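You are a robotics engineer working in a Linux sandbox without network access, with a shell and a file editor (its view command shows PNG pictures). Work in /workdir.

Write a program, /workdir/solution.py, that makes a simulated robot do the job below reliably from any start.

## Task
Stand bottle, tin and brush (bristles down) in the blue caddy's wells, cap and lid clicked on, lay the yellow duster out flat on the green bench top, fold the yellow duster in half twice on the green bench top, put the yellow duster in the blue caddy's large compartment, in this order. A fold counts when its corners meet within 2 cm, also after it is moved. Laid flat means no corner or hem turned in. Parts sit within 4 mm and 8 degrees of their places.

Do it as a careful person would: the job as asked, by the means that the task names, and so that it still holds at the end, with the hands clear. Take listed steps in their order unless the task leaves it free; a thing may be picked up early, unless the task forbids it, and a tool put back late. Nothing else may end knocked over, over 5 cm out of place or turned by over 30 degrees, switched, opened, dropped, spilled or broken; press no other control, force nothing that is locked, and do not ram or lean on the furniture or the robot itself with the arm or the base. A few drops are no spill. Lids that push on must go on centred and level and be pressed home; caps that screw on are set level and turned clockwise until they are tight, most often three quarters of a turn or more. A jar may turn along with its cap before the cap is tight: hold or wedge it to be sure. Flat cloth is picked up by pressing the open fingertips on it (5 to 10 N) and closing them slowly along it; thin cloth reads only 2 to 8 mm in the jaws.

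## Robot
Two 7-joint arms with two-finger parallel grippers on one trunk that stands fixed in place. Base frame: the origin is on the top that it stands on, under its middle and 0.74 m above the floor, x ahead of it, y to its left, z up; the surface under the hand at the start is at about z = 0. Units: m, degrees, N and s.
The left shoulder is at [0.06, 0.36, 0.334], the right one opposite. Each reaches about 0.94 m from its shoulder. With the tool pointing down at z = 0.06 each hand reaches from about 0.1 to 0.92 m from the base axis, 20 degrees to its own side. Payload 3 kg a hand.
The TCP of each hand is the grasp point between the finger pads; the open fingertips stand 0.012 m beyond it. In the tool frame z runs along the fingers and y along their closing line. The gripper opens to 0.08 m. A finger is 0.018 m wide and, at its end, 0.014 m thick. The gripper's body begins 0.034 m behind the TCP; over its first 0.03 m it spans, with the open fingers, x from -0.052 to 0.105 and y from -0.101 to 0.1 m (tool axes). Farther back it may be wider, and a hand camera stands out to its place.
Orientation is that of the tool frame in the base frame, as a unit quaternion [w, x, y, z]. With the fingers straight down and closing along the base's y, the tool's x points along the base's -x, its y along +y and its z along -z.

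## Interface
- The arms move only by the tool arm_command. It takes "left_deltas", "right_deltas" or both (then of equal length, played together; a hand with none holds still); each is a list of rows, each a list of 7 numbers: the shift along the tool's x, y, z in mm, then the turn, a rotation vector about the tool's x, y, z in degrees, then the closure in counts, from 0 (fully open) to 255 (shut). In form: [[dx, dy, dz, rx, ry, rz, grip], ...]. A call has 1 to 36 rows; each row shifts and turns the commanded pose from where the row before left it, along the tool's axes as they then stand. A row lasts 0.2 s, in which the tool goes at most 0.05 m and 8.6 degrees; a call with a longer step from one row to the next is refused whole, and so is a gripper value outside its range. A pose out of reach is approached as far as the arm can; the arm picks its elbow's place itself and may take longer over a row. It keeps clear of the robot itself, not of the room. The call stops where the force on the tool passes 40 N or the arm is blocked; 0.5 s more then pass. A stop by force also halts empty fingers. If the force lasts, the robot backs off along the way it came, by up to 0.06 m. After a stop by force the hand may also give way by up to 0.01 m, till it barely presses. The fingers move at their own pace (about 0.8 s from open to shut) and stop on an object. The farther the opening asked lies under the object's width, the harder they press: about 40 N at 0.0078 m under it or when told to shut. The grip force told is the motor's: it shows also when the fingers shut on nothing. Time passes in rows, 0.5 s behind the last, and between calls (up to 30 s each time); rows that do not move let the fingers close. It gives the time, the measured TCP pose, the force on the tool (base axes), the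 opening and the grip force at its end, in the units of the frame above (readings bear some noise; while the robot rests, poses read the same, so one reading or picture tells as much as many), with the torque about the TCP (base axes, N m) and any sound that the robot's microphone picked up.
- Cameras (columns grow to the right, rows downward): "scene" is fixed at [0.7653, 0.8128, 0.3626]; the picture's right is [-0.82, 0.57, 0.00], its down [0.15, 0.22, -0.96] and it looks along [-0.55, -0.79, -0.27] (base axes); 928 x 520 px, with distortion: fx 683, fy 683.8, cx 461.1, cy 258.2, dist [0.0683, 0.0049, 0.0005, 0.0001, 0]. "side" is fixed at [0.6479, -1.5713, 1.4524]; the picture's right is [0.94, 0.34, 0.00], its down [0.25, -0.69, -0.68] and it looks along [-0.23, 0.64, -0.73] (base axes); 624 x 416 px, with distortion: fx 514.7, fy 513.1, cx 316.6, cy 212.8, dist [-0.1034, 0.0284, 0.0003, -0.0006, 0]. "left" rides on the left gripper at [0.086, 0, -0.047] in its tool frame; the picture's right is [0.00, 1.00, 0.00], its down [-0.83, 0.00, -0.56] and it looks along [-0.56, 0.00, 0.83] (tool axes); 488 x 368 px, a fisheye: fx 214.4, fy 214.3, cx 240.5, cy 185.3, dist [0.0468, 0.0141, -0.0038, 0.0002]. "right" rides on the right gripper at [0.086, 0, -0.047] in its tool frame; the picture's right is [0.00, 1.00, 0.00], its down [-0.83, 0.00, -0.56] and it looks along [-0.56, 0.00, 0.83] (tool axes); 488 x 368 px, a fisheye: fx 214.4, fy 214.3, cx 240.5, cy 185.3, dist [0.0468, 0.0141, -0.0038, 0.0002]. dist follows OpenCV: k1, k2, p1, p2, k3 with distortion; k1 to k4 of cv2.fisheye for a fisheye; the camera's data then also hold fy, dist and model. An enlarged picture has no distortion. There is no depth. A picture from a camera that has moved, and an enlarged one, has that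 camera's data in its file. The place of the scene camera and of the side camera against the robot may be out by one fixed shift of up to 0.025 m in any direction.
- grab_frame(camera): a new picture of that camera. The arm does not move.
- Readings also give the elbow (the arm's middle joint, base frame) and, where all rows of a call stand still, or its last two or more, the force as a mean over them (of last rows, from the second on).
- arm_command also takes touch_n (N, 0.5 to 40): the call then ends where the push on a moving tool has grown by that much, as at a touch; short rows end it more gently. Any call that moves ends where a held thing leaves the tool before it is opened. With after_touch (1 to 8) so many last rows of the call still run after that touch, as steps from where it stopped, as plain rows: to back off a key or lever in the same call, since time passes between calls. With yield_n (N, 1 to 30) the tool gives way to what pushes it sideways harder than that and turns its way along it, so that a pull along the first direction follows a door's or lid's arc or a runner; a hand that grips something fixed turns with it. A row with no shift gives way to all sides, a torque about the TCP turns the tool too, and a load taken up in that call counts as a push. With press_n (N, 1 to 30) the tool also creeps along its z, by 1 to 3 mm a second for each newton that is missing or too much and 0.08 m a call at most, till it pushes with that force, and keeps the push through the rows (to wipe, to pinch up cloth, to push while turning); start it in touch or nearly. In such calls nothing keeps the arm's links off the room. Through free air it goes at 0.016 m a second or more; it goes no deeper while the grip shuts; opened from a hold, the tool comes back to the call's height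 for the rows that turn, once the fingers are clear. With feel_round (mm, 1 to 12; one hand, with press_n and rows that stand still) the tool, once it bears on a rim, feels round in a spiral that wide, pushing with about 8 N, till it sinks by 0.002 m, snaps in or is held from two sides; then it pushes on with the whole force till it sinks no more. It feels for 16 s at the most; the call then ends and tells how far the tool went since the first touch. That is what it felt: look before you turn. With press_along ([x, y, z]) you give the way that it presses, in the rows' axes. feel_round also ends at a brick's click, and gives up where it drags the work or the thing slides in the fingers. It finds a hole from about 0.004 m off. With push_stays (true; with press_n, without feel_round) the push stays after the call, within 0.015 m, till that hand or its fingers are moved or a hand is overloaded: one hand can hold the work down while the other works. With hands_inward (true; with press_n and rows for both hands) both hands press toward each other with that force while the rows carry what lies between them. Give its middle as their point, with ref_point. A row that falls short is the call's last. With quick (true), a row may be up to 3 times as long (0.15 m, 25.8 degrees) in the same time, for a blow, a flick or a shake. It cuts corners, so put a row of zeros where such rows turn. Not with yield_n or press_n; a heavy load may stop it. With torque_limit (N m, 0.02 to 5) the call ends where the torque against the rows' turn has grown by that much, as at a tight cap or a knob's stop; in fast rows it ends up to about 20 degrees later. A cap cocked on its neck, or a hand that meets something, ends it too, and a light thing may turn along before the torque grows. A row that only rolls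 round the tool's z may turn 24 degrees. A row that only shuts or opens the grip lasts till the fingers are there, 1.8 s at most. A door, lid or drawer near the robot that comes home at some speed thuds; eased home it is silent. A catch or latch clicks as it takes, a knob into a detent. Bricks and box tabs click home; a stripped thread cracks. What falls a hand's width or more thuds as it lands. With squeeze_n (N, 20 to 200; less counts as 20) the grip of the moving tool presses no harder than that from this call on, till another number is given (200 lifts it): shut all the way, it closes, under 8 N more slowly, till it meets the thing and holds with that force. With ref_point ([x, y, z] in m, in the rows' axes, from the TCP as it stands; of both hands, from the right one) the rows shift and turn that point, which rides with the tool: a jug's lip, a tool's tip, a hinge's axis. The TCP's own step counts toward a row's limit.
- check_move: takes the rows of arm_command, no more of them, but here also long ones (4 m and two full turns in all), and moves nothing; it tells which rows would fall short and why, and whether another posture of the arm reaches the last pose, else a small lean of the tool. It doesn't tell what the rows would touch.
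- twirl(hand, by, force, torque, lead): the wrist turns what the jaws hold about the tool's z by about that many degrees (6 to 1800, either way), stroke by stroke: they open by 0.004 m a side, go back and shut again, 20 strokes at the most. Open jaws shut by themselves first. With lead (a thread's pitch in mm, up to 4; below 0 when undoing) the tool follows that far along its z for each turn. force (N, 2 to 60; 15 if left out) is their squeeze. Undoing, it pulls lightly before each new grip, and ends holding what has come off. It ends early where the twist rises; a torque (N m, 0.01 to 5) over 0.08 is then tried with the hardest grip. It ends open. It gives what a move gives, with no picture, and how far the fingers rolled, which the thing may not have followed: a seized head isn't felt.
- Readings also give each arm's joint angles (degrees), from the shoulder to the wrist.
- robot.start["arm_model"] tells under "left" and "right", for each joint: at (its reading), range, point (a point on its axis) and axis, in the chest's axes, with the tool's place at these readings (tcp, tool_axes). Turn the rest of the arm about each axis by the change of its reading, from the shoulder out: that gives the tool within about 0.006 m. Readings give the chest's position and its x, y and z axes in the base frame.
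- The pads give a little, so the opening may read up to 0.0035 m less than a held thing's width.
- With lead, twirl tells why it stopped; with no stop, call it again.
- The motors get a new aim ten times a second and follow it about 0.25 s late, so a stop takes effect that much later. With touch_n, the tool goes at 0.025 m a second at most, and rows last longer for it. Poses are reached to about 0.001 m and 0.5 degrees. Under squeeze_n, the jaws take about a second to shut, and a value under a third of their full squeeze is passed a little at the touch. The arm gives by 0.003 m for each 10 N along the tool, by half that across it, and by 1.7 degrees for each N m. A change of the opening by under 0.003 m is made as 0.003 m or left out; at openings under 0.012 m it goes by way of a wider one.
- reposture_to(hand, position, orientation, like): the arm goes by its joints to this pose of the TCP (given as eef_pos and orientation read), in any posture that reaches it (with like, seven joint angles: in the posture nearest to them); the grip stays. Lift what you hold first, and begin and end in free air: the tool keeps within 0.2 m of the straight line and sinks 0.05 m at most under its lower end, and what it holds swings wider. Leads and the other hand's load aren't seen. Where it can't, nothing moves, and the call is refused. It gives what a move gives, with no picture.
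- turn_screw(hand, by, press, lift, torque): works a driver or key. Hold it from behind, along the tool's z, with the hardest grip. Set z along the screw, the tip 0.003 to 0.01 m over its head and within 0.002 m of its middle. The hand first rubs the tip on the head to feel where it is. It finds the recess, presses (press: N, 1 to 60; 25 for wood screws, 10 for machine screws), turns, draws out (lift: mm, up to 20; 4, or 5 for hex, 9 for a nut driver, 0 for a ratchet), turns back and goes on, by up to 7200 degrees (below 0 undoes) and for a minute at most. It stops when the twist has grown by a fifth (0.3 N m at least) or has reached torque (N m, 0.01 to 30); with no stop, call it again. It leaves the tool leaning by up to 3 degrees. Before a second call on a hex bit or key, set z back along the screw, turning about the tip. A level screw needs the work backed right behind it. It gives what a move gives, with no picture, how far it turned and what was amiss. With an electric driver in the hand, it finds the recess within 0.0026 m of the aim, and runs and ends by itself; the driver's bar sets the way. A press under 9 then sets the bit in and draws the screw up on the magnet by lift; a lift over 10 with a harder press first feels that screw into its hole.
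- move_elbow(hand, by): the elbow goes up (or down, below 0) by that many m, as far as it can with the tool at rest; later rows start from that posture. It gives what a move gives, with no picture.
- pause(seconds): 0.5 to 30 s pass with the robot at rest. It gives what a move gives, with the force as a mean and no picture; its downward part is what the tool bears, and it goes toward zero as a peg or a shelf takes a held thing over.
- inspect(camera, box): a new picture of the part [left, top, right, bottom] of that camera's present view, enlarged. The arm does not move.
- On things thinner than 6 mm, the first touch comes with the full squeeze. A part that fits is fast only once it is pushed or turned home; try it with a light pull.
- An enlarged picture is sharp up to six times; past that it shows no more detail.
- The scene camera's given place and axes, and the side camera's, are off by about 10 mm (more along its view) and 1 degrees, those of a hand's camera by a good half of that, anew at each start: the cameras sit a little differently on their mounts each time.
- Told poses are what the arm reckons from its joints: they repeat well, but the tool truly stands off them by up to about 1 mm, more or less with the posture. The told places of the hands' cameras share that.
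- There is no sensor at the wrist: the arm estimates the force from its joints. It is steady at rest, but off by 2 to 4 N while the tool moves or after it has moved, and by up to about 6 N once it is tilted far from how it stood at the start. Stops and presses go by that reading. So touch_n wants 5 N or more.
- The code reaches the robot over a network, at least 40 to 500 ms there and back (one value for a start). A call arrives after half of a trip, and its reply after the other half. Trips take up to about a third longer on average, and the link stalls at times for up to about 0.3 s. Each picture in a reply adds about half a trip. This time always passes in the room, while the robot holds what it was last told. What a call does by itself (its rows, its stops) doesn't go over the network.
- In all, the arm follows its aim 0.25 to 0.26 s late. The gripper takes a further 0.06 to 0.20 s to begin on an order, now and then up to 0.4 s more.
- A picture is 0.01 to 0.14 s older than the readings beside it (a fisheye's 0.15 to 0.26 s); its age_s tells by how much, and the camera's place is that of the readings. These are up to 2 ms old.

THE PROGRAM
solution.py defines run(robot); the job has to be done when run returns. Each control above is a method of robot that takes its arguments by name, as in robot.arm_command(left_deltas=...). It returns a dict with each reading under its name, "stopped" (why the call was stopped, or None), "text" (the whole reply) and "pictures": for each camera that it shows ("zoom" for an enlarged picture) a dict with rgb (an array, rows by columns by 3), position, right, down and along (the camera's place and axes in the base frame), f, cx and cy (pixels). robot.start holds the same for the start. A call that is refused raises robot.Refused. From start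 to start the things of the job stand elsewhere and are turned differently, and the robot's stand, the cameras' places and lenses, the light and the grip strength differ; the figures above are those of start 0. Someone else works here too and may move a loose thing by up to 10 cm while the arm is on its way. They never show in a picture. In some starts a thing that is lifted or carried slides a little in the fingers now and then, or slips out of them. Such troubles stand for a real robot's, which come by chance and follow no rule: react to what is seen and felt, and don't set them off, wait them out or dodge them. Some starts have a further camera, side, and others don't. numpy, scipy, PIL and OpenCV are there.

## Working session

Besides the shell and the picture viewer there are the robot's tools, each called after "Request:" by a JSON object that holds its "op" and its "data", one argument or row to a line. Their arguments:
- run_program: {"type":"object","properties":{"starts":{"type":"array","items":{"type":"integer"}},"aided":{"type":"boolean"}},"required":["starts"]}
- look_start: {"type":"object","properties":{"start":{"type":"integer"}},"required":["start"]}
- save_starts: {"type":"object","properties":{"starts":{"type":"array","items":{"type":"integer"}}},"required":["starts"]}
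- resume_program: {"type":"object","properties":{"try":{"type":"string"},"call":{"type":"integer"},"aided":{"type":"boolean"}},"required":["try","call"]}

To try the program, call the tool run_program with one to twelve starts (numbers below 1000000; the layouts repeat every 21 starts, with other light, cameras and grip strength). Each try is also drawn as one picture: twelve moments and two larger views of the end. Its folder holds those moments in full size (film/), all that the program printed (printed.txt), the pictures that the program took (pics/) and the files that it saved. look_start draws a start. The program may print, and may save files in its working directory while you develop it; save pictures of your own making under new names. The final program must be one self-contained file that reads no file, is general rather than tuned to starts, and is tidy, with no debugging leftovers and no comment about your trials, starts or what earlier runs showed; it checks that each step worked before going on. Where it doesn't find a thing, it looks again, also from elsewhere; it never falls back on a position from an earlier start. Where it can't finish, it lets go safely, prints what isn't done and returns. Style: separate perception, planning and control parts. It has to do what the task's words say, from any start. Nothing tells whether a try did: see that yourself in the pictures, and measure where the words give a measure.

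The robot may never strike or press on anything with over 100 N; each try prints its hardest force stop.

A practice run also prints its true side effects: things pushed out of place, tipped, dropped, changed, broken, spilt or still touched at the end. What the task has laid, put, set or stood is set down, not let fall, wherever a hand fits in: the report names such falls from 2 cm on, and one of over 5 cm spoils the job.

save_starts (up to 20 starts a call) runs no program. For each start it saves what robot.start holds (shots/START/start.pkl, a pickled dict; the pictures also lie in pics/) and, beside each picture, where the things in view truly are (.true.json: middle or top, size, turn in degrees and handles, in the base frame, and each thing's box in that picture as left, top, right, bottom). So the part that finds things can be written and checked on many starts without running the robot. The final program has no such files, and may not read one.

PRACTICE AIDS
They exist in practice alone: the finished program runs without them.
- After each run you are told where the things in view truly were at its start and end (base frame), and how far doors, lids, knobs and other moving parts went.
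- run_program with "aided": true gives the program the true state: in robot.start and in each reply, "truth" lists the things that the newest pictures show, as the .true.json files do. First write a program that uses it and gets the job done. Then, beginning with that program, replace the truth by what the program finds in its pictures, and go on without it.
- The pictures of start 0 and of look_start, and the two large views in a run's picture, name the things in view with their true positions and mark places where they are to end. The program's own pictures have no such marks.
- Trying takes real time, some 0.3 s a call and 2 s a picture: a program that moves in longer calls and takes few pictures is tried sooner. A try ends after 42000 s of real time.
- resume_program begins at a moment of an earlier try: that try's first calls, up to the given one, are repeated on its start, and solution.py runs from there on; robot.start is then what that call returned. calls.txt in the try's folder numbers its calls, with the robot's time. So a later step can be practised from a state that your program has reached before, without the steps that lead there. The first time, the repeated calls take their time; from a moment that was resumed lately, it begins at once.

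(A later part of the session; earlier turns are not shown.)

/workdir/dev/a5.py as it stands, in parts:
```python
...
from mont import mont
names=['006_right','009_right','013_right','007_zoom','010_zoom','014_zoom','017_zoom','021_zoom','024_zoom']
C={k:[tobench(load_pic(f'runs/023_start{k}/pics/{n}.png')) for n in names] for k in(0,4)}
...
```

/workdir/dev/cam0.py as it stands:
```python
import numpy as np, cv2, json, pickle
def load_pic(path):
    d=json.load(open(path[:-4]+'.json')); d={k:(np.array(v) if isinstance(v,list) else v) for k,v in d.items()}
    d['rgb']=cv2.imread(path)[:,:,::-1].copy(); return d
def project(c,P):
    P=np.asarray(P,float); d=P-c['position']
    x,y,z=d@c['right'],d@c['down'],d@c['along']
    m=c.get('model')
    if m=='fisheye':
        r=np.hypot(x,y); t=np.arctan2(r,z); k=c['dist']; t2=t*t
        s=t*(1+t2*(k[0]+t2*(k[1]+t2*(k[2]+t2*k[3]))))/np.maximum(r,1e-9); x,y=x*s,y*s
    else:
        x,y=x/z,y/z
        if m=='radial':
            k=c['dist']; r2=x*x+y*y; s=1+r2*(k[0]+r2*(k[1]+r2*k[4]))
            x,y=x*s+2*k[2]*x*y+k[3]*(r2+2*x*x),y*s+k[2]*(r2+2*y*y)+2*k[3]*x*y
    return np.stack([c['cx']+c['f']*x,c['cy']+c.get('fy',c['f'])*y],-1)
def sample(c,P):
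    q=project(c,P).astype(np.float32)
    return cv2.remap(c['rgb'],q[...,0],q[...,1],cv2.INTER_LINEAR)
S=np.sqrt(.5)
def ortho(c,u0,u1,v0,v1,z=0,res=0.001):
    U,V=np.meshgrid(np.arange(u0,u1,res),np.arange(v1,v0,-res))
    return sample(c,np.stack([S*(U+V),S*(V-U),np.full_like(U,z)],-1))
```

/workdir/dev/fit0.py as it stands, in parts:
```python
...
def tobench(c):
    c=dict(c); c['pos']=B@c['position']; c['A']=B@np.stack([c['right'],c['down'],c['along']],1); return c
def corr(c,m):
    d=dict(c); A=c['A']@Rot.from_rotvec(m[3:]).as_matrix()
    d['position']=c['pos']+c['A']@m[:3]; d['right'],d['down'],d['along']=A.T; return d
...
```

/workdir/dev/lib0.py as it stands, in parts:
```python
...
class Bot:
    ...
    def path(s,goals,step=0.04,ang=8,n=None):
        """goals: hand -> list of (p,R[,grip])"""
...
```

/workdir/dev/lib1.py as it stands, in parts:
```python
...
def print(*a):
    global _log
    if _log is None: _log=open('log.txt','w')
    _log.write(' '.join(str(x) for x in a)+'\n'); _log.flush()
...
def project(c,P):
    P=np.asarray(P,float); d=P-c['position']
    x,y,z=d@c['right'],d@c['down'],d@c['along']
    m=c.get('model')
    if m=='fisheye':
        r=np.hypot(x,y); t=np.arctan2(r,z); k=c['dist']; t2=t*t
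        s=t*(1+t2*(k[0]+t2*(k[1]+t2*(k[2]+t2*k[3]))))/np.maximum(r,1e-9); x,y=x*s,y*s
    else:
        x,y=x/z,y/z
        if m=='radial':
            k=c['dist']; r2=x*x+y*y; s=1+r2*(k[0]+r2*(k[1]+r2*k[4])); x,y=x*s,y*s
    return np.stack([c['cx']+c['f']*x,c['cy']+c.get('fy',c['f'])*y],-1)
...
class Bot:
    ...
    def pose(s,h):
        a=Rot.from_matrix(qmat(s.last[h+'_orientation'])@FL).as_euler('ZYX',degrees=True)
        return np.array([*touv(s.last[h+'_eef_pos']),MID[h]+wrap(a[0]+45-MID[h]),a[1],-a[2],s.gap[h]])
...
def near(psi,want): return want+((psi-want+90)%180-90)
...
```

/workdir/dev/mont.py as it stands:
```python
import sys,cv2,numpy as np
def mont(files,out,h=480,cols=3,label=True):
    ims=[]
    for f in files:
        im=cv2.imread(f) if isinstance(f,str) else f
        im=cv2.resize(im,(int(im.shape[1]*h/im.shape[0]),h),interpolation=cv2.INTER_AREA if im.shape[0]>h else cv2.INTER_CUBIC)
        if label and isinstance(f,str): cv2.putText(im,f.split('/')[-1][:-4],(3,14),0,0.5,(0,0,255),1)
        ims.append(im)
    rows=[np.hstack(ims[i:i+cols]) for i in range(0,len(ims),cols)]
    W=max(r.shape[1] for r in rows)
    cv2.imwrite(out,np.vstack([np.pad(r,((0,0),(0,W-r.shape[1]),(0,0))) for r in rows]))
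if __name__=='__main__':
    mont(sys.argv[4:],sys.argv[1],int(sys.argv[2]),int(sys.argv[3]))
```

View /workdir/my/a.jpg

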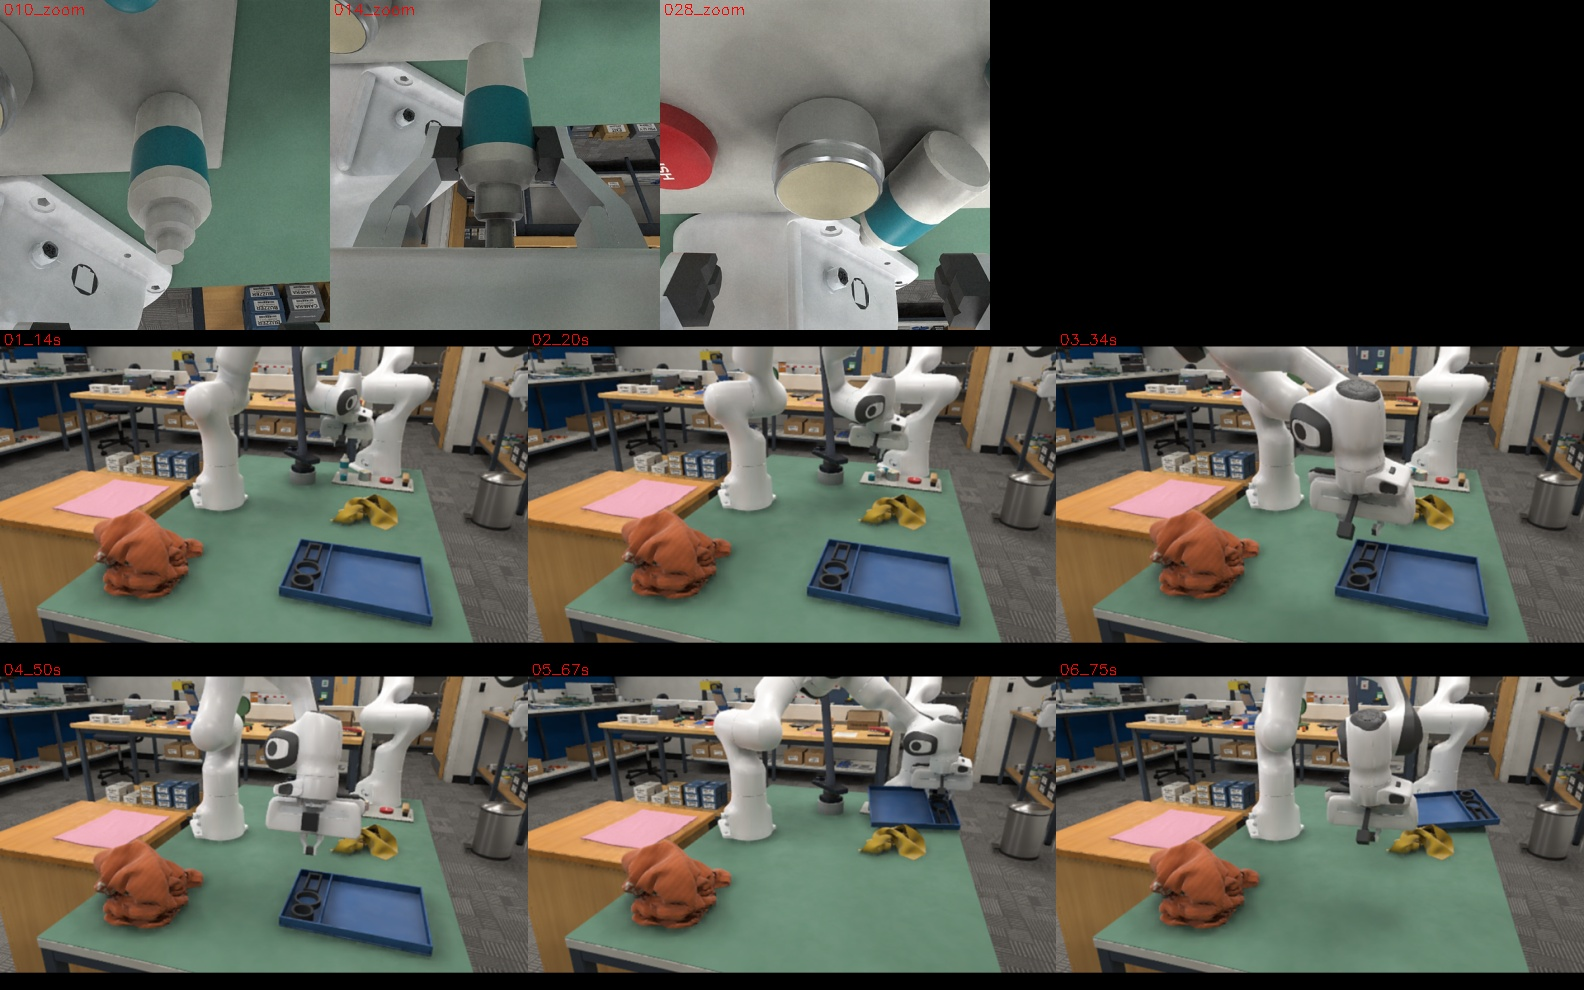

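```bash
cd /workdir
cat > dev/a6.py <<'E'
from fit0 import *
from mont import mont
def chroma(im):
    l=np.log(cv2.GaussianBlur(im.astype(np.float32),(0,0),1.0)+6); return np.dstack([l[...,0]-l[...,1],l[...,2]-l[...,1],l[...,1]])
rows=[]
for k in range(40):
    st=pickle.load(open(f'shots/{k}/start.pkl','rb')); c=tobench({a:(np.array(b) if isinstance(b,list) else b) for a,b in st['pictures']['right'].items()}); c=corr(c,np.zeros(6))
    c['rgb']=chroma(c['rgb'])
    def med(u0,u1,v0,v1,z):
        U,V=np.meshgrid(np.linspace(u0,u1,20),np.linspace(v0,v1,20)); return np.median(sample(c,np.stack([U,V,0*U+z],-1)).reshape(-1,3),0)
    b=med(.40,.48,.0,.3,0); 
    rows.append(np.r_[b,med(.55,.69,.22,.34,0.004)-b,med(.29,.32,.24,.28,.02)-b])
rows=np.array(rows); print(np.percentile(rows,[0,10,50,90,100],axis=0))
M=pickle.load(open('my/M3.pkl','rb'))
for f,pts in (('023_start0/pics/031_zoom',dict(bench=(.1,.25,0),board=(0,.25,.008),cap=(-.013,.151,.031),capside=(0,.151,.018),tin=(-.047,.227,.042),lid=(-.047,.32,.021),brush=(-.046,.373,.042),brushside=(-.011,.373,.033),band=(-.067,.142,.042),white=(-.067,.142,.018))),('023_start4/pics/031_zoom',dict(bench=(.1,.25,0),board=(-.02,.25,.008),cap=(-.038,.153,.031),capside=(-.025,.153,.018),tin=(-.071,.228,.042),lid=(-.069,.322,.021),brush=(-.065,.375,.042),brushside=(-.03,.375,.033),band=(-.093,.145,.042),white=(-.093,.145,.018)))):
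    c=corr(tobench(load_pic('runs/'+f+'.png')),M[int(f[9])]); raw=c['rgb']; c['rgb']=chroma(raw)
    b=sample(c,np.array([[pts['bench']]]))[0,0]
    for n,p in pts.items(): print(n,sample(c,np.array([[p]]))[0,0]-b,sample(dict(c,rgb=raw),np.array([[p]]))[0,0])
ims=[]
for k in range(40):
    T={t['name']:t for t in json.load(open(f'shots/{k}/pics/000_scene.true.json'))['things']}
    bx=np.array([T[n]['box'] for n in('spray bottle','polish tin','grille brush','teal cap','red lid') if n in T]); im=cv2.imread(f'shots/{k}/pics/000_scene.png')
    x0,y0=bx[:,:2].min(0)-8;x1,y1=bx[:,2:].max(0)+8; ims.append(cv2.resize(im[max(y0,0):y1,max(x0,0):x1],(180,160),interpolation=cv2.INTER_CUBIC))
mont(ims,'my/a.jpg',160,8)
E
python3 dev/a6.py
```

```text
[[-0.3227 -0.219   0.     -0.3506  0.2426 -0.3392  0.     -0.6331 -5.1757]
 [-0.2901 -0.2     0.     -0.3026  0.2849 -0.2973  0.     -0.4846 -0.5036]
 [-0.2233 -0.119   4.7607 -0.0526  0.4443 -0.2069  0.2112 -0.0461 -0.1642]
 [ 0.      0.      5.0631  0.0292  0.4914  4.7596  0.4336  0.      0.    ]
 [ 0.      0.      5.1757  0.0411  0.5047  4.8973  0.4545  0.1304  1.6517]]
bench [0. 0. 0.] [ 76 106  90]
board [0.314  0.1151 0.4307] [168 168 160]
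cap [-0.3456  0.2258  0.2189] [ 64 132 141]
capside [-0.4341  0.2077 -0.3347] [32 74 79]
tin [0.3475 0.0056 0.6677] [220 213 182]
lid [ 1.4675  0.1952 -0.6115] [187  55  57]
brush [ 0.5211 -0.1674  0.3736] [195 157 112]
brushside [ 0.5588 -0.2227 -0.26  ] [104  80  52]
band [-0.3166  0.1854 -0.2699] [33 75 78]
white [0.3028 0.0989 0.0567] [112 114 107]
bench [0. 0. 0.] [ 78 109  92]
board [0.3092 0.1107 0.5339] [195 193 185]
cap [-0.4455  0.2246  0.308 ] [ 70 154 166]
capside [-0.3848  0.19   -0.3266] [35 79 81]
tin [ 0.3419 -0.0094  0.6823] [234 225 190]
lid [ 1.4387  0.1864 -0.5727] [201  60  62]
brush [ 0.5153 -0.1748  0.3855] [208 168 120]
brushside [ 0.5371 -0.2161 -0.2579] [108  83  54]
band [-0.2587  0.1752 -0.1987] [39 83 86]
white [0.3032 0.0992 0.0965] [122 123 116]
```

View /workdir/my/a.jpg

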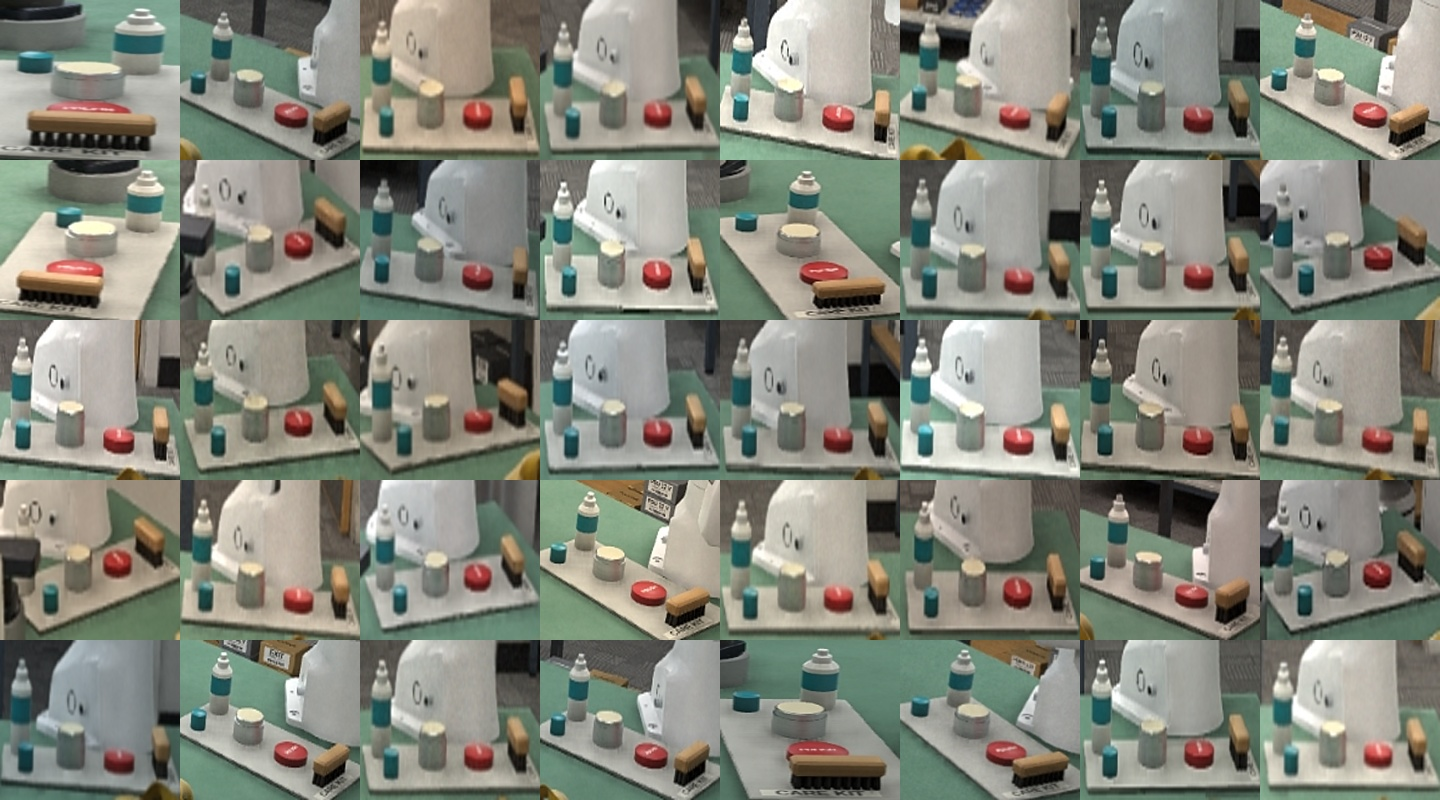

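```bash
mkdir -p /workdir/src && cd /workdir && cat > src/a_common.py <<'E'
"""Packs the panel-care kit into its caddy, then lays out, folds and stows the duster.

Everything is reckoned in the bench frame: the base frame turned so that u runs along the
bench and v across it.  Lengths are in metres, angles in degrees.
"""
from collections import namedtuple

import cv2
import numpy as np
from scipy.spatial.transform import Rotation


# ======================================================================================
# Geometry and the shapes of things
# ======================================================================================

def turn(axes, *angles):
    """Rotation matrix of successive turns about the moving axes."""
    return Rotation.from_euler(axes, angles if len(angles) > 1 else angles[0], degrees=True).as_matrix()


def heading(angle):
    return np.array([np.cos(np.radians(angle)), np.sin(np.radians(angle))])


def bearing(vector):
    return float(np.degrees(np.arctan2(vector[1], vector[0])))


def wrap(angle, about=0.0, period=360.0):
    """The equivalent of an angle that is nearest to another."""
    return about + (angle - about + period / 2) % period - period / 2


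def length(vector):
    return np.linalg.norm(vector, axis=-1)


def unit(vector):
    return vector / np.maximum(length(vector)[..., None], 1e-12)


def ring(radius, z, count=96):
    return np.column_stack([radius * heading(np.arange(count) * 360 / count).T, np.full(count, z)])


def corners(half_u, half_v, z):
    return np.array([[half_u, half_v, z], [-half_u, half_v, z], [-half_u, -half_v, z], [half_u, -half_v, z]])


def lathe(*profile):
    """Points of a round body, from (radius, height) pairs."""
    return np.vstack([ring(radius, z) for radius, z in profile])


UP = np.array([0.0, 0.0, 1.0])
TO_BENCH = turn('Z', 45)
BENCH = (-0.29, 0.89, -0.34, 0.44)          # u and v limits of the bench top
FINGERS_DOWN = np.diag([-1.0, 1.0, -1.0])


class Pose(namedtuple('Pose', 'u v z yaw pitch roll gap', defaults=(0.0, 0.0, 0.08))):
    """A hand's pose.  At yaw 0 its camera is on the -u side and its jaws close along v;
    a positive pitch points the fingers toward the camera's side."""

    @property
    def point(self):
        return np.array(self[:3])

    @property
    def axes(self):
        return turn('Z', self.yaw) @ FINGERS_DOWN @ turn('YX', self.pitch, self.roll)

    def but(self, **changes):
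        return self._replace(**changes)

    def shifted(self, du=0.0, dv=0.0, dz=0.0):
        return self.but(u=self.u + du, v=self.v + dv, z=self.z + dz)


class Place(namedtuple('Place', 'u v z yaw tilt roll', defaults=(0.0, 0.0, 0.0))):
    """Where a thing's own frame is: its foot's middle, and how it is turned."""

    @property
    def point(self):
        return np.array(self[:3])

    @property
    def axes(self):
        return turn('ZYX', self.yaw, self.tilt, self.roll)

    def carry(self, points):
        return self.point + np.asarray(points) @ self.axes.T


CADDY_HALF, CADDY_FLOOR, CADDY_RIM = (0.110, 0.145), 0.004, 0.026
COMPARTMENT = (0.0, 0.040)                  # middle of the large compartment, in the caddy
BOARD_TOP = 0.008

# colour: the colour that a part is known by;  patch: points of the surface of that colour
# hull: points of the whole part;  width: across the jaws;  grip: height of the grasp point
# well: its place in the caddy;  seat: height of its foot there;  mouth: height where it enters
# host: the part that it clicks on to
Part = namedtuple('Part', 'colour patch hull width height grip well seat mouth host', defaults=(None,))

CAP_HULL = lathe((0.013, 0.0), (0.013, 0.0205), (0.009, 0.0225), (0.0, 0.023))
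LID_HULL = lathe((0.025, 0.0), (0.025, 0.0118), (0.024, 0.0127))
BRUSH_BACK = np.vstack([corners(0.0335, 0.0095, 0.017), corners(0.035, 0.009, 0.019), corners(0.033, 0.011, 0.019),
                        corners(0.035, 0.009, 0.031), corners(0.033, 0.011, 0.031), corners(0.032, 0.008, 0.034)])
PARTS = {
    'bottle': Part('teal', lathe((0.0172, 0.022), (0.0172, 0.046)),
                   lathe((0.017, 0.0), (0.017, 0.054), (0.011, 0.074), (0.005, 0.086)),
                   0.034, 0.086, 0.055, (0.074, -0.103), CADDY_FLOOR, 0.029),
    'tin': Part('cream', ring(0.0215, 0.034), lathe((0.024, 0.0), (0.024, 0.034)),
                0.048, 0.034, 0.036, (0.012, -0.103), CADDY_FLOOR, 0.021),
    'brush': Part('wood', BRUSH_BACK, np.vstack([BRUSH_BACK, corners(0.032, 0.009, 0.0)]),
                  0.022, 0.034, 0.034, (-0.062, -0.103), CADDY_FLOOR, 0.023),
    'cap': Part('teal', CAP_HULL, CAP_HULL, 0.026, 0.023, 0.0165, (0.074, -0.103), 0.070, 0.090, 'bottle'),
    'lid': Part('red', LID_HULL, LID_HULL, 0.050, 0.013, 0.0160, (0.012, -0.103), 0.030, 0.038, 'tin'),
}


E
cat > src/b_see.py <<'E'
# ======================================================================================
# Perception
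# ======================================================================================

class Picture:
    """A hand camera's picture and its place.  `mount` is the error of the told place:
    a shift and a rotation vector in the camera's own axes."""

    def __init__(self, data, mount, cast=(0.0, 0.0)):
        self.rgb = cv2.GaussianBlur(np.asarray(data['rgb'], np.float32), (0, 0), 0.9)
        self.told_origin = TO_BENCH @ data['position']
        self.told_axes = TO_BENCH @ np.column_stack([data['right'], data['down'], data['along']])
        self.focal = np.array([data['f'], data.get('fy', data['f'])])
        self.centre = np.array([data['cx'], data['cy']])
        self.bend = np.array([*data['dist'][::-1], 1.0]) if data.get('model') == 'fisheye' else None
        self.cast = np.array(cast)
        self.remount(mount)

    def remount(self, mount):
        self.origin = self.told_origin + self.told_axes @ mount[:3]
        self.axes = self.told_axes @ Rotation.from_rotvec(mount[3:]).as_matrix()

    def project(self, points):
        local = (points - self.origin) @ self.axes
        flat, depth = local[..., :2], local[..., 2:]
        if self.bend is None:
            return self.centre + self.focal * flat / np.maximum(depth, 1e-4)
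        angle = np.arctan2(length(flat)[..., None], depth)
        return self.centre + self.focal * unit(flat) * angle * np.polyval(self.bend, angle ** 2)

    def rays(self, pixels):
        flat = (pixels - self.centre) / self.focal
        if self.bend is None:
            return unit(np.column_stack([flat, np.ones(len(flat))])) @ self.axes.T
        angles = np.linspace(0, 1.5, 300)
        angle = np.interp(length(flat), angles * np.polyval(self.bend, angles ** 2), angles)
        return np.column_stack([unit(flat) * np.sin(angle)[:, None], np.cos(angle)]) @ self.axes.T

    def shows(self, pixels):
        return ((pixels > 2) & (pixels < np.array(self.rgb.shape[1::-1]) - 3)).all(axis=-1)

    def sample(self, pixels):
        pixels = np.clip(pixels, -9999, 9999).astype(np.float32)
        return cv2.remap(self.rgb, pixels[..., 0], pixels[..., 1], cv2.INTER_LINEAR)

    def top_view(self, area, z, cell):
        """The picture laid on a level plane: rows run along v, columns along u."""
        u, v = np.meshgrid(np.arange(area[0], area[1], cell), np.arange(area[2], area[3], cell))
        return self.sample(self.project(np.dstack([u, v, np.full_like(u, z)])))

    def mask(self, colour, rgb=None):
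        red, blue = np.moveaxis(tint(self.rgb if rgb is None else rgb) - self.cast, -1, 0)
        return COLOURS[colour](red, blue).astype(np.uint8)


def tint(rgb):
    """Log of red and of blue over green, which shade hardly changes."""
    logs = np.log(rgb + 6.0)
    return logs[..., [0, 2]] - logs[..., [1]]


# Tints relative to that of the green bench top, which takes the camera's colour cast out.
COLOURS = {
    'blue': lambda red, blue: (blue > 0.28) & (red < 0.2),
    'teal': lambda red, blue: (red < -0.16) & (blue > 0.05) & (blue < 0.33),
    'red': lambda red, blue: (red > 0.85) & (blue > -0.05),
    'wood': lambda red, blue: (red > 0.38) & (red < 0.8) & (blue > -0.38) & (blue < -0.05),
    'cream': lambda red, blue: (red > 0.26) & (red < 0.43) & (blue > -0.09) & (blue < 0.055),
    'yellow': lambda red, blue: (red - blue > 0.62) & (blue < -0.3) & (red < 0.75),
}


def bench_tint(picture):
    """The commonest greenish tint on the bench top."""
    tints = tint(picture.top_view(BENCH, 0.0, 0.005)).reshape(-1, 2)
    return np.median(tints[(tints[:, 0] < -0.1) & (tints[:, 1] < 0.0)], axis=0)


def blobs(mask, smallest):
    mask = cv2.morphologyEx(mask, cv2.MORPH_OPEN, np.ones((3, 3), np.uint8))
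    contours, _ = cv2.findContours(mask, cv2.RETR_EXTERNAL, cv2.CHAIN_APPROX_NONE)
    contours = sorted(contours, key=cv2.contourArea, reverse=True)
    return [c[:, 0].astype(float) for c in contours if cv2.contourArea(c) >= smallest]


def solve(residuals, start, tolerance, rounds=3):
    """Gauss-Newton least squares that discounts residuals beyond the tolerance."""
    values = np.array(start, float)
    for _ in range(rounds):
        now = residuals(values)
        slopes = np.column_stack([residuals(values + step) - now for step in 1e-5 * np.eye(len(values))]) / 1e-5
        weights = 1 / np.sqrt(1 + (now / tolerance) ** 2)
        values -= np.linalg.lstsq(slopes * weights[:, None], now * weights, rcond=1e-6)[0]
    return values


# ---- the caddy, which also serves to calibrate the camera's mount

def caddy_edges():
    """Points on the caddy's edges, their level outward normals, and whether they are on a well."""
    def box(half, count):
        ends = corners(*half, 0.0)
        share = np.linspace(0.12, 0.88, count)[:, None]
        sides = [(a, b) for a, b in zip(ends, np.roll(ends, -1, axis=0))]
        return (np.vstack([a + share * (b - a) for a, b in sides]),
                np.repeat([unit(a + b) for a, b in sides], count, axis=0))

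    def circle(radius):
        return ring(radius, 0.0, 48), ring(1.0, 0.0, 48)

    rims = [(box(CADDY_HALF, 24), (0, 0, 0.0255), 1, False)]
    for name, outer, inner, z in (('bottle', circle(0.0240), circle(0.0175), 0.0288),
                                  ('tin', circle(0.0299), circle(0.0246), 0.0206)):
        rims += [(outer, (*PARTS[name].well, z), 1, True), (inner, (*PARTS[name].well, z), -1, True)]
    rims.append((box((0.0356, 0.0116), 8), (*PARTS['brush'].well, 0.0210), -1, True))
    return (np.vstack([points + middle for (points, _), middle, _, _ in rims]),
            np.vstack([side * normals for (_, normals), _, side, _ in rims]),
            np.concatenate([np.full(len(points), well) for (points, _), _, _, well in rims]))


CADDY_POINTS, CADDY_NORMALS, CADDY_ON_WELL = caddy_edges()


def find_caddy(picture):
    """The caddy's rough place, from its blue outline and the dark wells at one end."""
    cell = 0.002
    for outline in blobs(picture.mask('blue', picture.top_view(BENCH, CADDY_RIM, cell)), 0.03 / cell ** 2):
        middle, size, angle = cv2.minAreaRect((outline * cell + BENCH[::2]).astype(np.float32))
        if np.abs(np.sort(size) / 2 - CADDY_HALF).max() < 0.018:
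            yaw = angle if size[0] < size[1] else angle + 90
            places = [Place(*middle, 0.0, wrap(yaw + flip)) for flip in (0, 180)]
            return min(places, key=lambda place: picture.mask('blue', picture.sample(
                picture.project(place.carry(CADDY_POINTS[CADDY_ON_WELL]))[None])).sum())
    return None


def match_caddy(picture, place, reach):
    """Looks for each caddy edge within reach of where it should be.  Returns the function
    that gives, for any place of the caddy, how far the edges that were found lie from it."""
    points, normals = place.carry(CADDY_POINTS), CADDY_NORMALS @ place.axes.T
    pixels = picture.project(points)
    along = unit(picture.project(points + 1e-4 * np.cross(normals, UP)) - pixels)
    across = along @ [[0, -1], [1, 0]]
    scale = ((picture.project(points + 1e-4 * normals) - pixels) * across).sum(axis=1) / 1e-4
    across, scale = across * np.sign(scale)[:, None], np.abs(scale)

    facing = (unit(picture.origin - points) * normals).sum(axis=1)
    to_green, to_blue, to_dark = (0, 0.7, -0.7), (-0.4, 0, 0.9), (-0.58, -0.58, -0.58)
    change = np.where(CADDY_ON_WELL[:, None], np.where(facing[:, None] < 0, to_blue, to_dark), to_green)
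    share = np.linspace(-1, 1, 61)
    lines = pixels[:, None] + across[:, None] * (np.maximum(reach * scale, 2.5)[:, None] * share)[..., None]
    rise = sum(picture.sample(lines + (side * along + 0.7 * across)[:, None])
               - picture.sample(lines + (side * along - 0.7 * across)[:, None]) for side in (-1.5, 0, 1.5)) / 3
    strength = (rise * change[:, None]).sum(axis=2)
    best = np.argmax(strength * np.exp(-0.5 * share ** 2), axis=1)
    rows = np.arange(len(best))
    found = ((strength[rows, best] > 2.5) & (np.abs(share[best]) < 0.95) & picture.shows(lines).all(axis=1)
             & ((facing < -0.1) | ((facing > 0.1) & CADDY_ON_WELL)))
    if reach > 0.004:
        found &= ~CADDY_ON_WELL
    edges, across = lines[rows, best][found], across[found]
    metres = length(points[found] - picture.origin) / picture.focal[0]
    return lambda at: ((picture.project(at.carry(CADDY_POINTS[found])) - edges) * across).sum(axis=1) * metres


def calibrate(pictures, caddy):
    """Fits the camera's mount and the caddy's place to pictures from several sides."""
    values = np.array([0, 0, 0, 0, 0, 0, caddy.u, caddy.v, caddy.yaw])

    def apply(fit):
        for picture in pictures:
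            picture.remount(fit[:6])
        return Place(fit[6], fit[7], 0.0, fit[8])

    for reach in (0.02, 0.01, 0.005, 0.002, 0.0015, 0.001):
        matches = [match_caddy(picture, apply(values), reach) for picture in pictures]

        def residuals(fit):
            place = apply(fit)
            return np.concatenate([match(place) for match in matches] + [0.02 * fit[:3], 0.02 * fit[3:6]])
        values = solve(residuals, values, 0.3 * reach)
    return values[:6], apply(values), np.median(np.abs(residuals(values)))


def refine_caddy(picture, caddy):
    """The caddy's place as this close picture shows it, or None if it isn't about there."""
    values = np.array(caddy[:4])
    for reach in (0.003, 0.002, 0.001):
        match = match_caddy(picture, Place(*values), reach)
        if len(match(caddy)) < 30:
            return None
        values = solve(lambda fit: np.r_[match(Place(*fit)), fit[2], 0.002 * (fit[3] - caddy.yaw)], values, 0.2 * reach)
    misses = np.abs(match(Place(*values)))
    return Place(*values) if (misses < 0.0003).sum() >= max(30, 0.55 * len(misses)) else None


# ---- the parts

Sighting = namedtuple('Sighting', 'place misfit')
DIRECTIONS = heading(np.arange(0, 360, 10))


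def patch_misfit(picture, outline, name, near):
    """Returns the function that gives, for any place of a part, by how much its coloured patch
    would stand out of a blob's outline in each direction."""
    rays = picture.rays(outline)
    sight = unit(rays.mean(axis=0))
    side = unit(np.cross(sight, picture.axes[:, 0]))
    frame = np.column_stack([side, np.cross(sight, side), sight])

    def extent(vectors):
        local = vectors @ frame
        return ((local[:, :2] / local[:, 2:]) @ DIRECTIONS).max(axis=0)

    patch = PARTS[name].patch
    if name == 'bottle':
        outward = (patch * [1, 1, 0]) @ near.axes.T
        facing = ((picture.origin - near.carry(patch)) * outward).sum(axis=1)
        patch = patch[facing >= min(0, np.median(facing))] if (facing > 0).sum() < 8 else patch[facing > 0]
    seen = extent(rays) + 0.5 / picture.focal[0]
    distance = length(near.carry(patch.mean(axis=0)) - picture.origin)
    return lambda place: (extent(place.carry(patch) - picture.origin) - seen) * distance


def fit_part(picture, outline, name, posture):
    """Fits a part, resting as `posture` says, to a blob: its place on the bench and its turn."""
    middle = posture.carry(PARTS[name].patch).mean(axis=0)
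    ray = picture.rays(outline).mean(axis=0)
    spot = picture.origin + ray * (middle[2] - picture.origin[2]) / min(ray[2], -0.05)
    place = posture._replace(u=spot[0] - middle[0], v=spot[1] - middle[1])
    free = ('u', 'v') if name != 'brush' and posture.tilt == 0 else ('u', 'v', 'yaw')
    for _ in range(2):
        misfit = patch_misfit(picture, outline, name, place)
        values = solve(lambda fit: misfit(place._replace(**dict(zip(free, fit)))),
                       [getattr(place, key) for key in free], 0.001)
        place = place._replace(**dict(zip(free, values)))
    return Sighting(place, np.abs(misfit(place)).mean())


E
cat > dev/offline.py <<'E'
import sys,json,pickle; sys.path.insert(0,'/workdir/dev')
from mont import mont
for f in ('a_common','b_see'): exec(open(f'/workdir/src/{f}.py').read())
np.set_printoptions(precision=4,suppress=True,linewidth=200)
def data(path):
    d=json.load(open(path[:-4]+'.json')); d['rgb']=cv2.imread(path)[:,:,::-1].copy(); return d
def draw(p,P,scale=2,col=(0,0,255),im=None):
    if im is None: im=cv2.resize(p.rgb[:,:,::-1].astype(np.uint8),None,fx=scale,fy=scale,interpolation=cv2.INTER_CUBIC)
    for x,y in p.project(P):
        if abs(x)<3000 and abs(y)<3000: cv2.circle(im,(int((x+.5)*scale*16-8),int((y+.5)*scale*16-8)),16,col,-1,cv2.LINE_AA,4)
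    return im
E
cat > dev/a7.py <<'E'
from offline import *
import time
out={}
for k in (0,4):
    t=time.time()
    P=[Picture(data(f'runs/023_start{k}/pics/{n}.png'),np.zeros(6)) for n in('006_right','009_right','013_right','007_zoom','010_zoom','014_zoom')]
    cast=bench_tint(P[0]); P[0].cast=cast; c=find_caddy(P[0]); print(cast,c)
    m,c,e=calibrate(P,c); print(m[:3]*1000,np.degrees(m[3:]),np.array(c),e,time.time()-t); out[k]=(m,cast)
    for n in('017','021','024'): print(np.array(refine_caddy(Picture(data(f'runs/023_start{k}/pics/{n}_zoom.png'),m,cast),c)))
pickle.dump(out,open('my/cal.pkl','wb'))
m,cast=out[0]
for n in('019','040','059','078','100','046','065'): print(n,np.array(refine_caddy(Picture(data(f'runs/025_start0/pics/{n}_zoom.png'),m,cast),c)))
ims=[]
for run,k,n,name in (('023',0,'035','bottle'),('025',0,'010','bottle'),('025',4,'010','bottle'),('023',0,'038','cap'),('023',4,'038','cap'),('023',0,'041','tin'),('025',0,'031','tin'),('025',4,'028','tin'),('023',0,'045','lid'),('025',0,'091','lid'),('023',0,'048','brush'),('025',0,'050','brush')):
    p=Picture(data(f'runs/{run}_start{k}/pics/{n}_zoom.png'),*out[k])
    bl=blobs(p.mask(PARTS[name].colour),500); o=min(bl,key=lambda o:length(o.mean(0)-244))
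    s=fit_part(p,o,name,Place(0,0,.008)); print(name,k,np.array(s.place),round(s.misfit*1000,2))
    im=draw(p,s.place.carry(np.vstack([PARTS[name].patch,PARTS[name].hull])))
    for x,y in o: im[int(y*2):int(y*2)+2,int(x*2):int(x*2)+2]=(255,255,0)
    x,y=np.clip((o.mean(0)*2).astype(int),330,646); ims.append(im[y-330:y+330,x-330:x+330])
mont(ims,'my/a.jpg',460,4)
E
python3 dev/a7.py
```

```text
[-0.2888 -0.1498] Place(u=0.625, v=0.242000013589859, z=0.0, yaw=0.0, tilt=0.0, roll=0.0)
[ 1.3658 -1.4797 -0.0184] [ 0.0266  0.5667 -0.1996] [0.6204 0.2413 0.     0.5796 0.     0.    ] 0.0002606005708969885 0.5222816467285156
[ 0.6194  0.2404 -0.0001  0.6035  0.      0.    ]
[ 0.6192  0.241  -0.0003  0.6433  0.      0.    ]
[ 0.6195  0.2417 -0.0001  0.6454  0.      0.    ]
[-0.2786 -0.1492] Place(u=0.6150000095367432, v=0.2409999966621399, z=0.0, yaw=0.0, tilt=0.0, roll=0.0)
[-3.5318  2.7176 -8.8394] [ 0.3267  0.1732 -1.1441] [0.6206 0.2403 0.     1.0716 0.     0.    ] 0.0002531782256835701 0.4841172695159912
[ 0.6189  0.2386 -0.0008  1.0908  0.      0.    ]
[ 0.6185  0.2397 -0.0009  1.1155  0.      0.    ]
[ 0.6188  0.241  -0.      1.1263  0.      0.    ]
019 [ 0.6195  0.238  -0.0009  0.7773  0.      0.    ]
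040 [ 0.6214  0.2394 -0.0008  0.7898  0.      0.    ]
059 None
078 [ 0.6199  0.2394 -0.0001  0.4444  0.      0.    ]
100 None
046 [0.6202 0.2401 0.0011 0.6836 0.     0.    ]
065 [ 0.62    0.2419 -0.0004  0.5815  0.      0.    ]
bottle 0 [-0.0824  0.1385  0.008   0.      0.      0.    ] 2.52
bottle 0 [-0.09    0.1416  0.008   0.      0.      0.    ] 0.87
bottle 4 [-0.1142  0.1442  0.008   0.      0.      0.    ] 1.1
cap 0 [-0.0137  0.152   0.008   0.      0.      0.    ] 0.51
cap 4 [-0.0398  0.152   0.008   0.      0.      0.    ] 0.51
tin 0 [-0.0485  0.2275  0.008   0.      0.      0.    ] 0.45
tin 0 [-0.0497  0.2275  0.008   0.      0.      0.    ] 0.16
tin 4 [-0.0743  0.2283  0.008   0.      0.      0.    ] 0.17
lid 0 [-0.048   0.3078  0.008   0.      0.      0.    ] 0.27
lid 0 [-0.0492  0.308   0.008   0.      0.      0.    ] 0.46
brush 0 [-0.0477  0.3743  0.008  -0.6613  0.      0.    ] 0.23
brush 0 [-0.0468  0.3737  0.008   0.1154  0.      0.    ] 0.23
```

View /workdir/my/a.jpg

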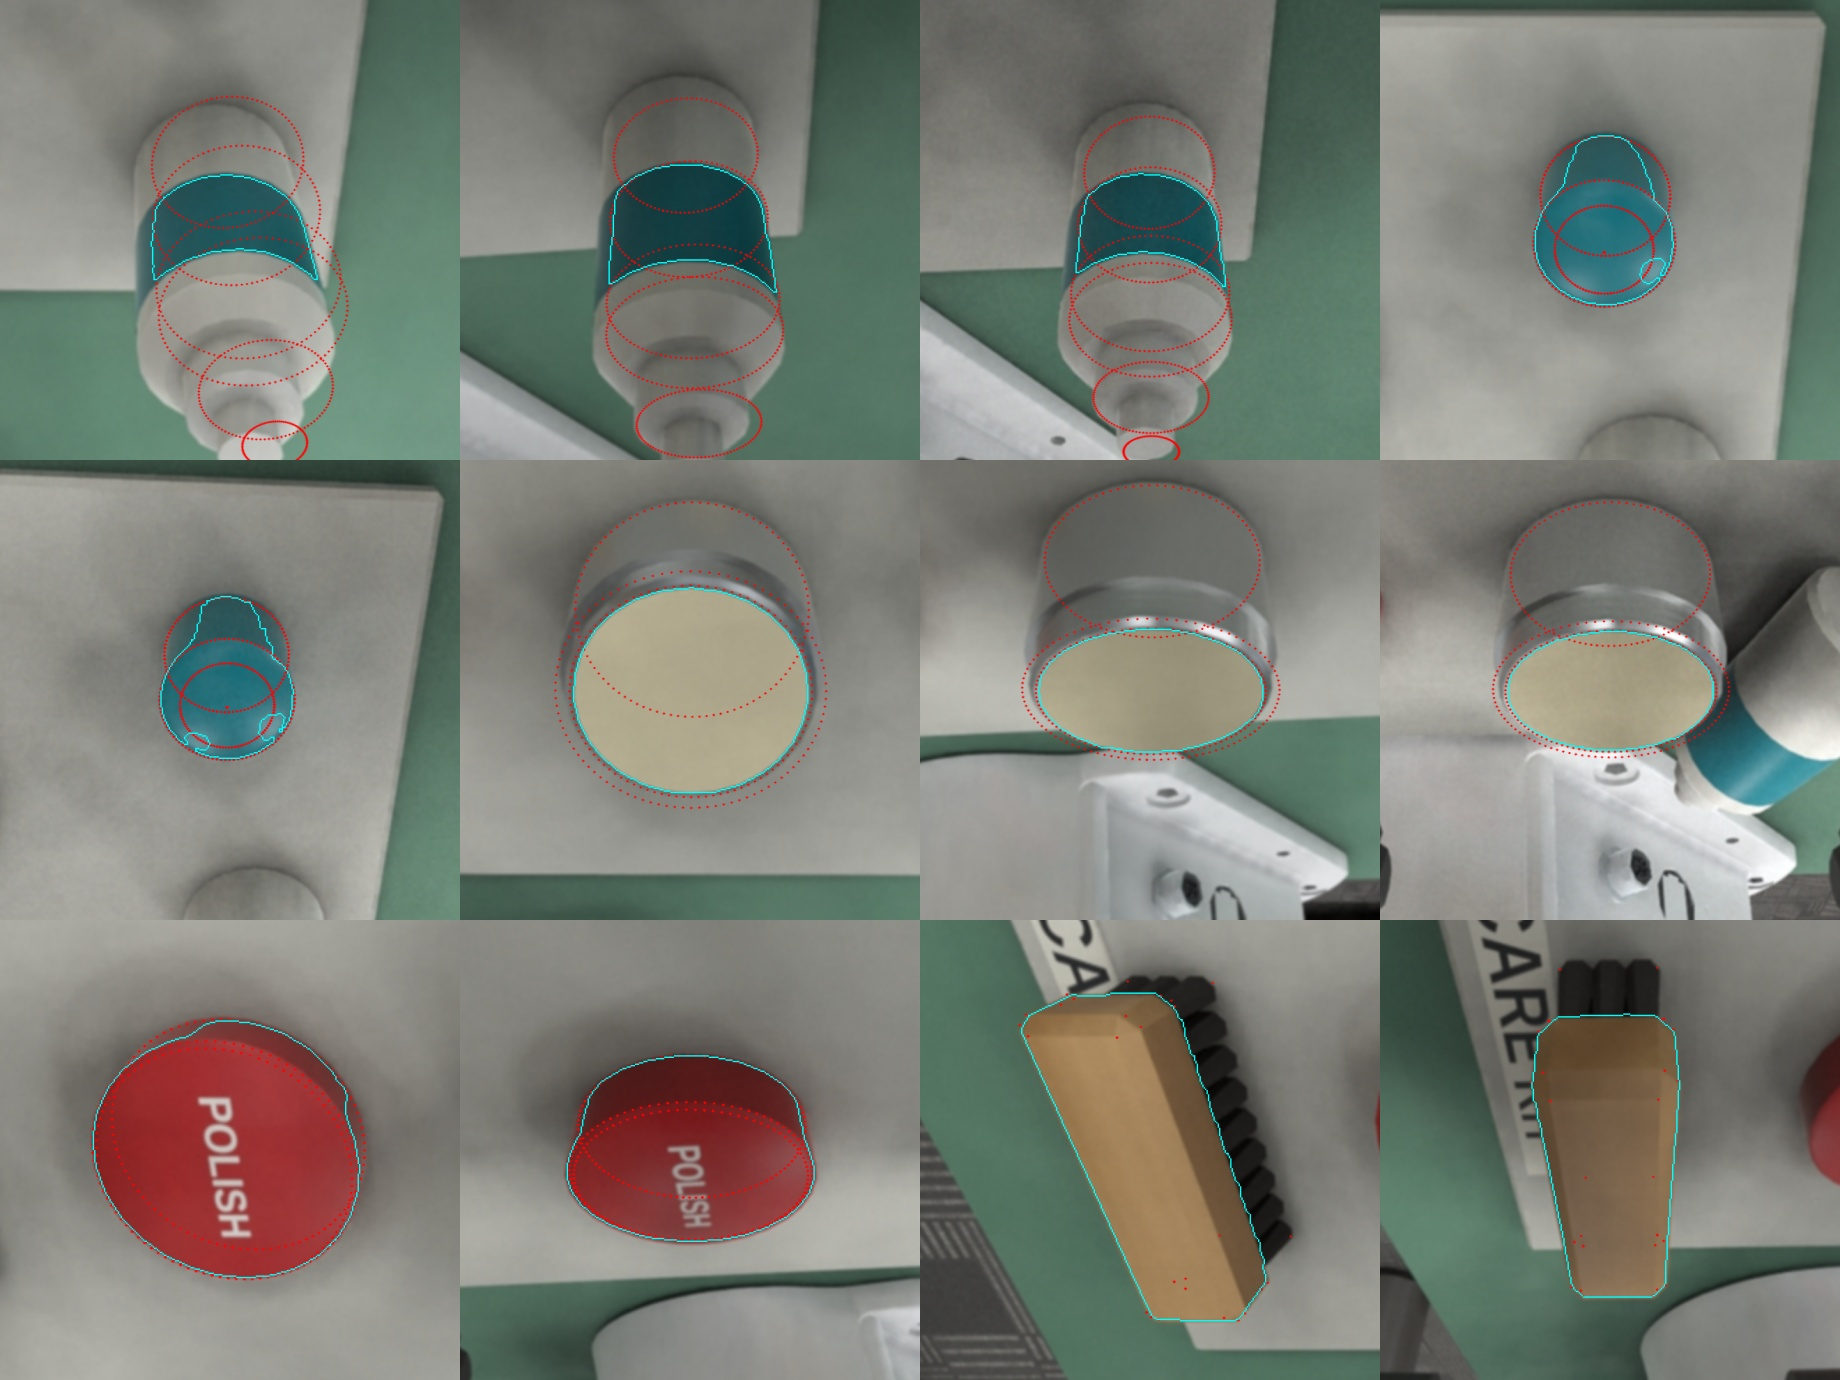

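```bash
cd /workdir && sed -i "s/'teal': lambda red, blue: .*/'teal': lambda red, blue: (blue - red > 0.13) \& (blue > 0.07) \& (blue < 0.31) \& (blue - red > 1.6 * blue - 0.15),/; s/'red': lambda red, blue: .*/'red': lambda red, blue: (red > 0.55) \& (blue > 0.0),/" src/b_see.py && cat > dev/a7.py <<'E'
from offline import *
import time
out={}
for k in (0,4):
    P=[Picture(data(f'runs/023_start{k}/pics/{n}.png'),np.zeros(6)) for n in('006_right','002_right','009_right','013_right','010_zoom','014_zoom','016_right','017_zoom','021_zoom','024_zoom')]
    cast=bench_tint(P[0]); P[0].cast=cast; c=find_caddy(P[0]); print(cast,c)
    m,c,e=calibrate(P,c); print(m[:3]*1000,np.degrees(m[3:]),np.array(c),e); out[k]=(m,cast)
pickle.dump(out,open('my/cal.pkl','wb'))
M3=pickle.load(open('my/M3.pkl','rb'))
for k in out: out[k]=(M3[k],out[k][1])
ims=[]
L=(('023',0,'035','bottle'),('025',0,'010','bottle'),('025',4,'010','bottle'),('023',0,'038','cap'),('023',4,'038','cap'),('023',0,'041','tin'),('025',0,'031','tin'),('025',4,'028','tin'),('023',0,'045','lid'),('025',0,'091','lid'),('023',0,'048','brush'),('025',0,'050','brush'))
TN={'bottle':'spray bottle','cap':'teal cap','tin':'polish tin','lid':'red lid','brush':'grille brush'}
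for run,k,n,name in L:
    p=Picture(data(f'runs/{run}_start{k}/pics/{n}_zoom.png'),*out[k])
    T={t['name']:t for t in json.load(open(f'shots/{k}/pics/000_scene.true.json'))['things']}; tr=TO_BENCH@T[TN[name]]['centre']
    bl=blobs(p.mask(PARTS[name].colour),500); o=min(bl,key=lambda o:length(o.mean(0)-244))
    s=fit_part(p,o,name,Place(0,0,.008)); print(name,k,(s.place.point-tr)[:2]*1000,round(s.misfit*1000,2))
    im=draw(p,s.place._replace(u=tr[0],v=tr[1]).carry(np.vstack([PARTS[name].patch,PARTS[name].hull])))
    for x,y in o: im[int(y*2):int(y*2)+2,int(x*2):int(x*2)+2]=(255,255,0)
    x,y=np.clip((o.mean(0)*2).astype(int),330,646); ims.append(im[y-330:y+330,x-330:x+330])
mont(ims[:8],'my/a.jpg',460,4)
# side elevation of the bottle: sample the picture on the plane through its axis that faces the camera
ims=[]
for run,k,n,c in (('025',4,'014',(-.1096,.145,.038)),('025',0,'042',(.6958,.1513,.026)),('025',0,'102',(.6958,.1513,.026)),('025',0,'036',(-.0474,.227,.038))):
    p=Picture(data(f'runs/{run}_start{k}/pics/{n}_zoom.png'),*out[k]); d=unit((p.origin-c)*[1,1,0]); s=np.cross(d,UP)
    X,Z=np.meshgrid(np.arange(-.035,.035,.0002),np.arange(.095,-.005,-.0002))
    im=p.sample(p.project(np.array(c)+X[...,None]*s+Z[...,None]*UP))[:,:,::-1].astype(np.uint8).copy()
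    for z in range(0,95,5):
        y=int((.095-z/1000)/.0002); cv2.line(im,(0,y),(20,y),(0,0,255)); cv2.putText(im,str(z),(22,y+4),0,.35,(0,0,255))
        for x in range(-25,26,5): cv2.circle(im,(175+x*5,y),1,(0,0,255),-1)
    ims.append(im)
mont(ims,'my/b.jpg',600,4)
E
python3 dev/a7.py
```

```text
[-0.2888 -0.1498] Place(u=0.625, v=0.242000013589859, z=0.0, yaw=0.0, tilt=0.0, roll=0.0)
[ 2.4436 -1.6079  0.2836] [-0.0562  0.3413  0.2645] [0.6203 0.2407 0.     0.0783 0.     0.    ] 0.00018225084822894236
[-0.2786 -0.1492] Place(u=0.6150000095367432, v=0.2409999966621399, z=0.0, yaw=0.0, tilt=0.0, roll=0.0)
[-1.9665  3.0885 -8.7339] [ 0.3182 -0.2339 -0.2411] [0.6204 0.2395 0.     0.1284 0.     0.    ] 0.00022260559560856425
bottle 0 [-4.1129 -1.6417] 0.82
bottle 0 [-6.5019 -0.448 ] 0.4
bottle 4 [-6.0173 -0.3733] 0.55
cap 0 [-1.2583 -0.2836] 0.29
cap 4 [-2.1321 -0.8095] 0.32
tin 0 [-1.3913 -0.3834] 0.44
tin 0 [-2.5167 -0.3453] 0.16
tin 4 [-3.3645  0.0877] 0.12
lid 0 [-0.9401 -0.2694] 0.34
lid 0 [-2.0047  0.1114] 0.75
brush 0 [-0.7756  0.5834] 0.23
brush 0 [-0.9373  0.0405] 0.24
```

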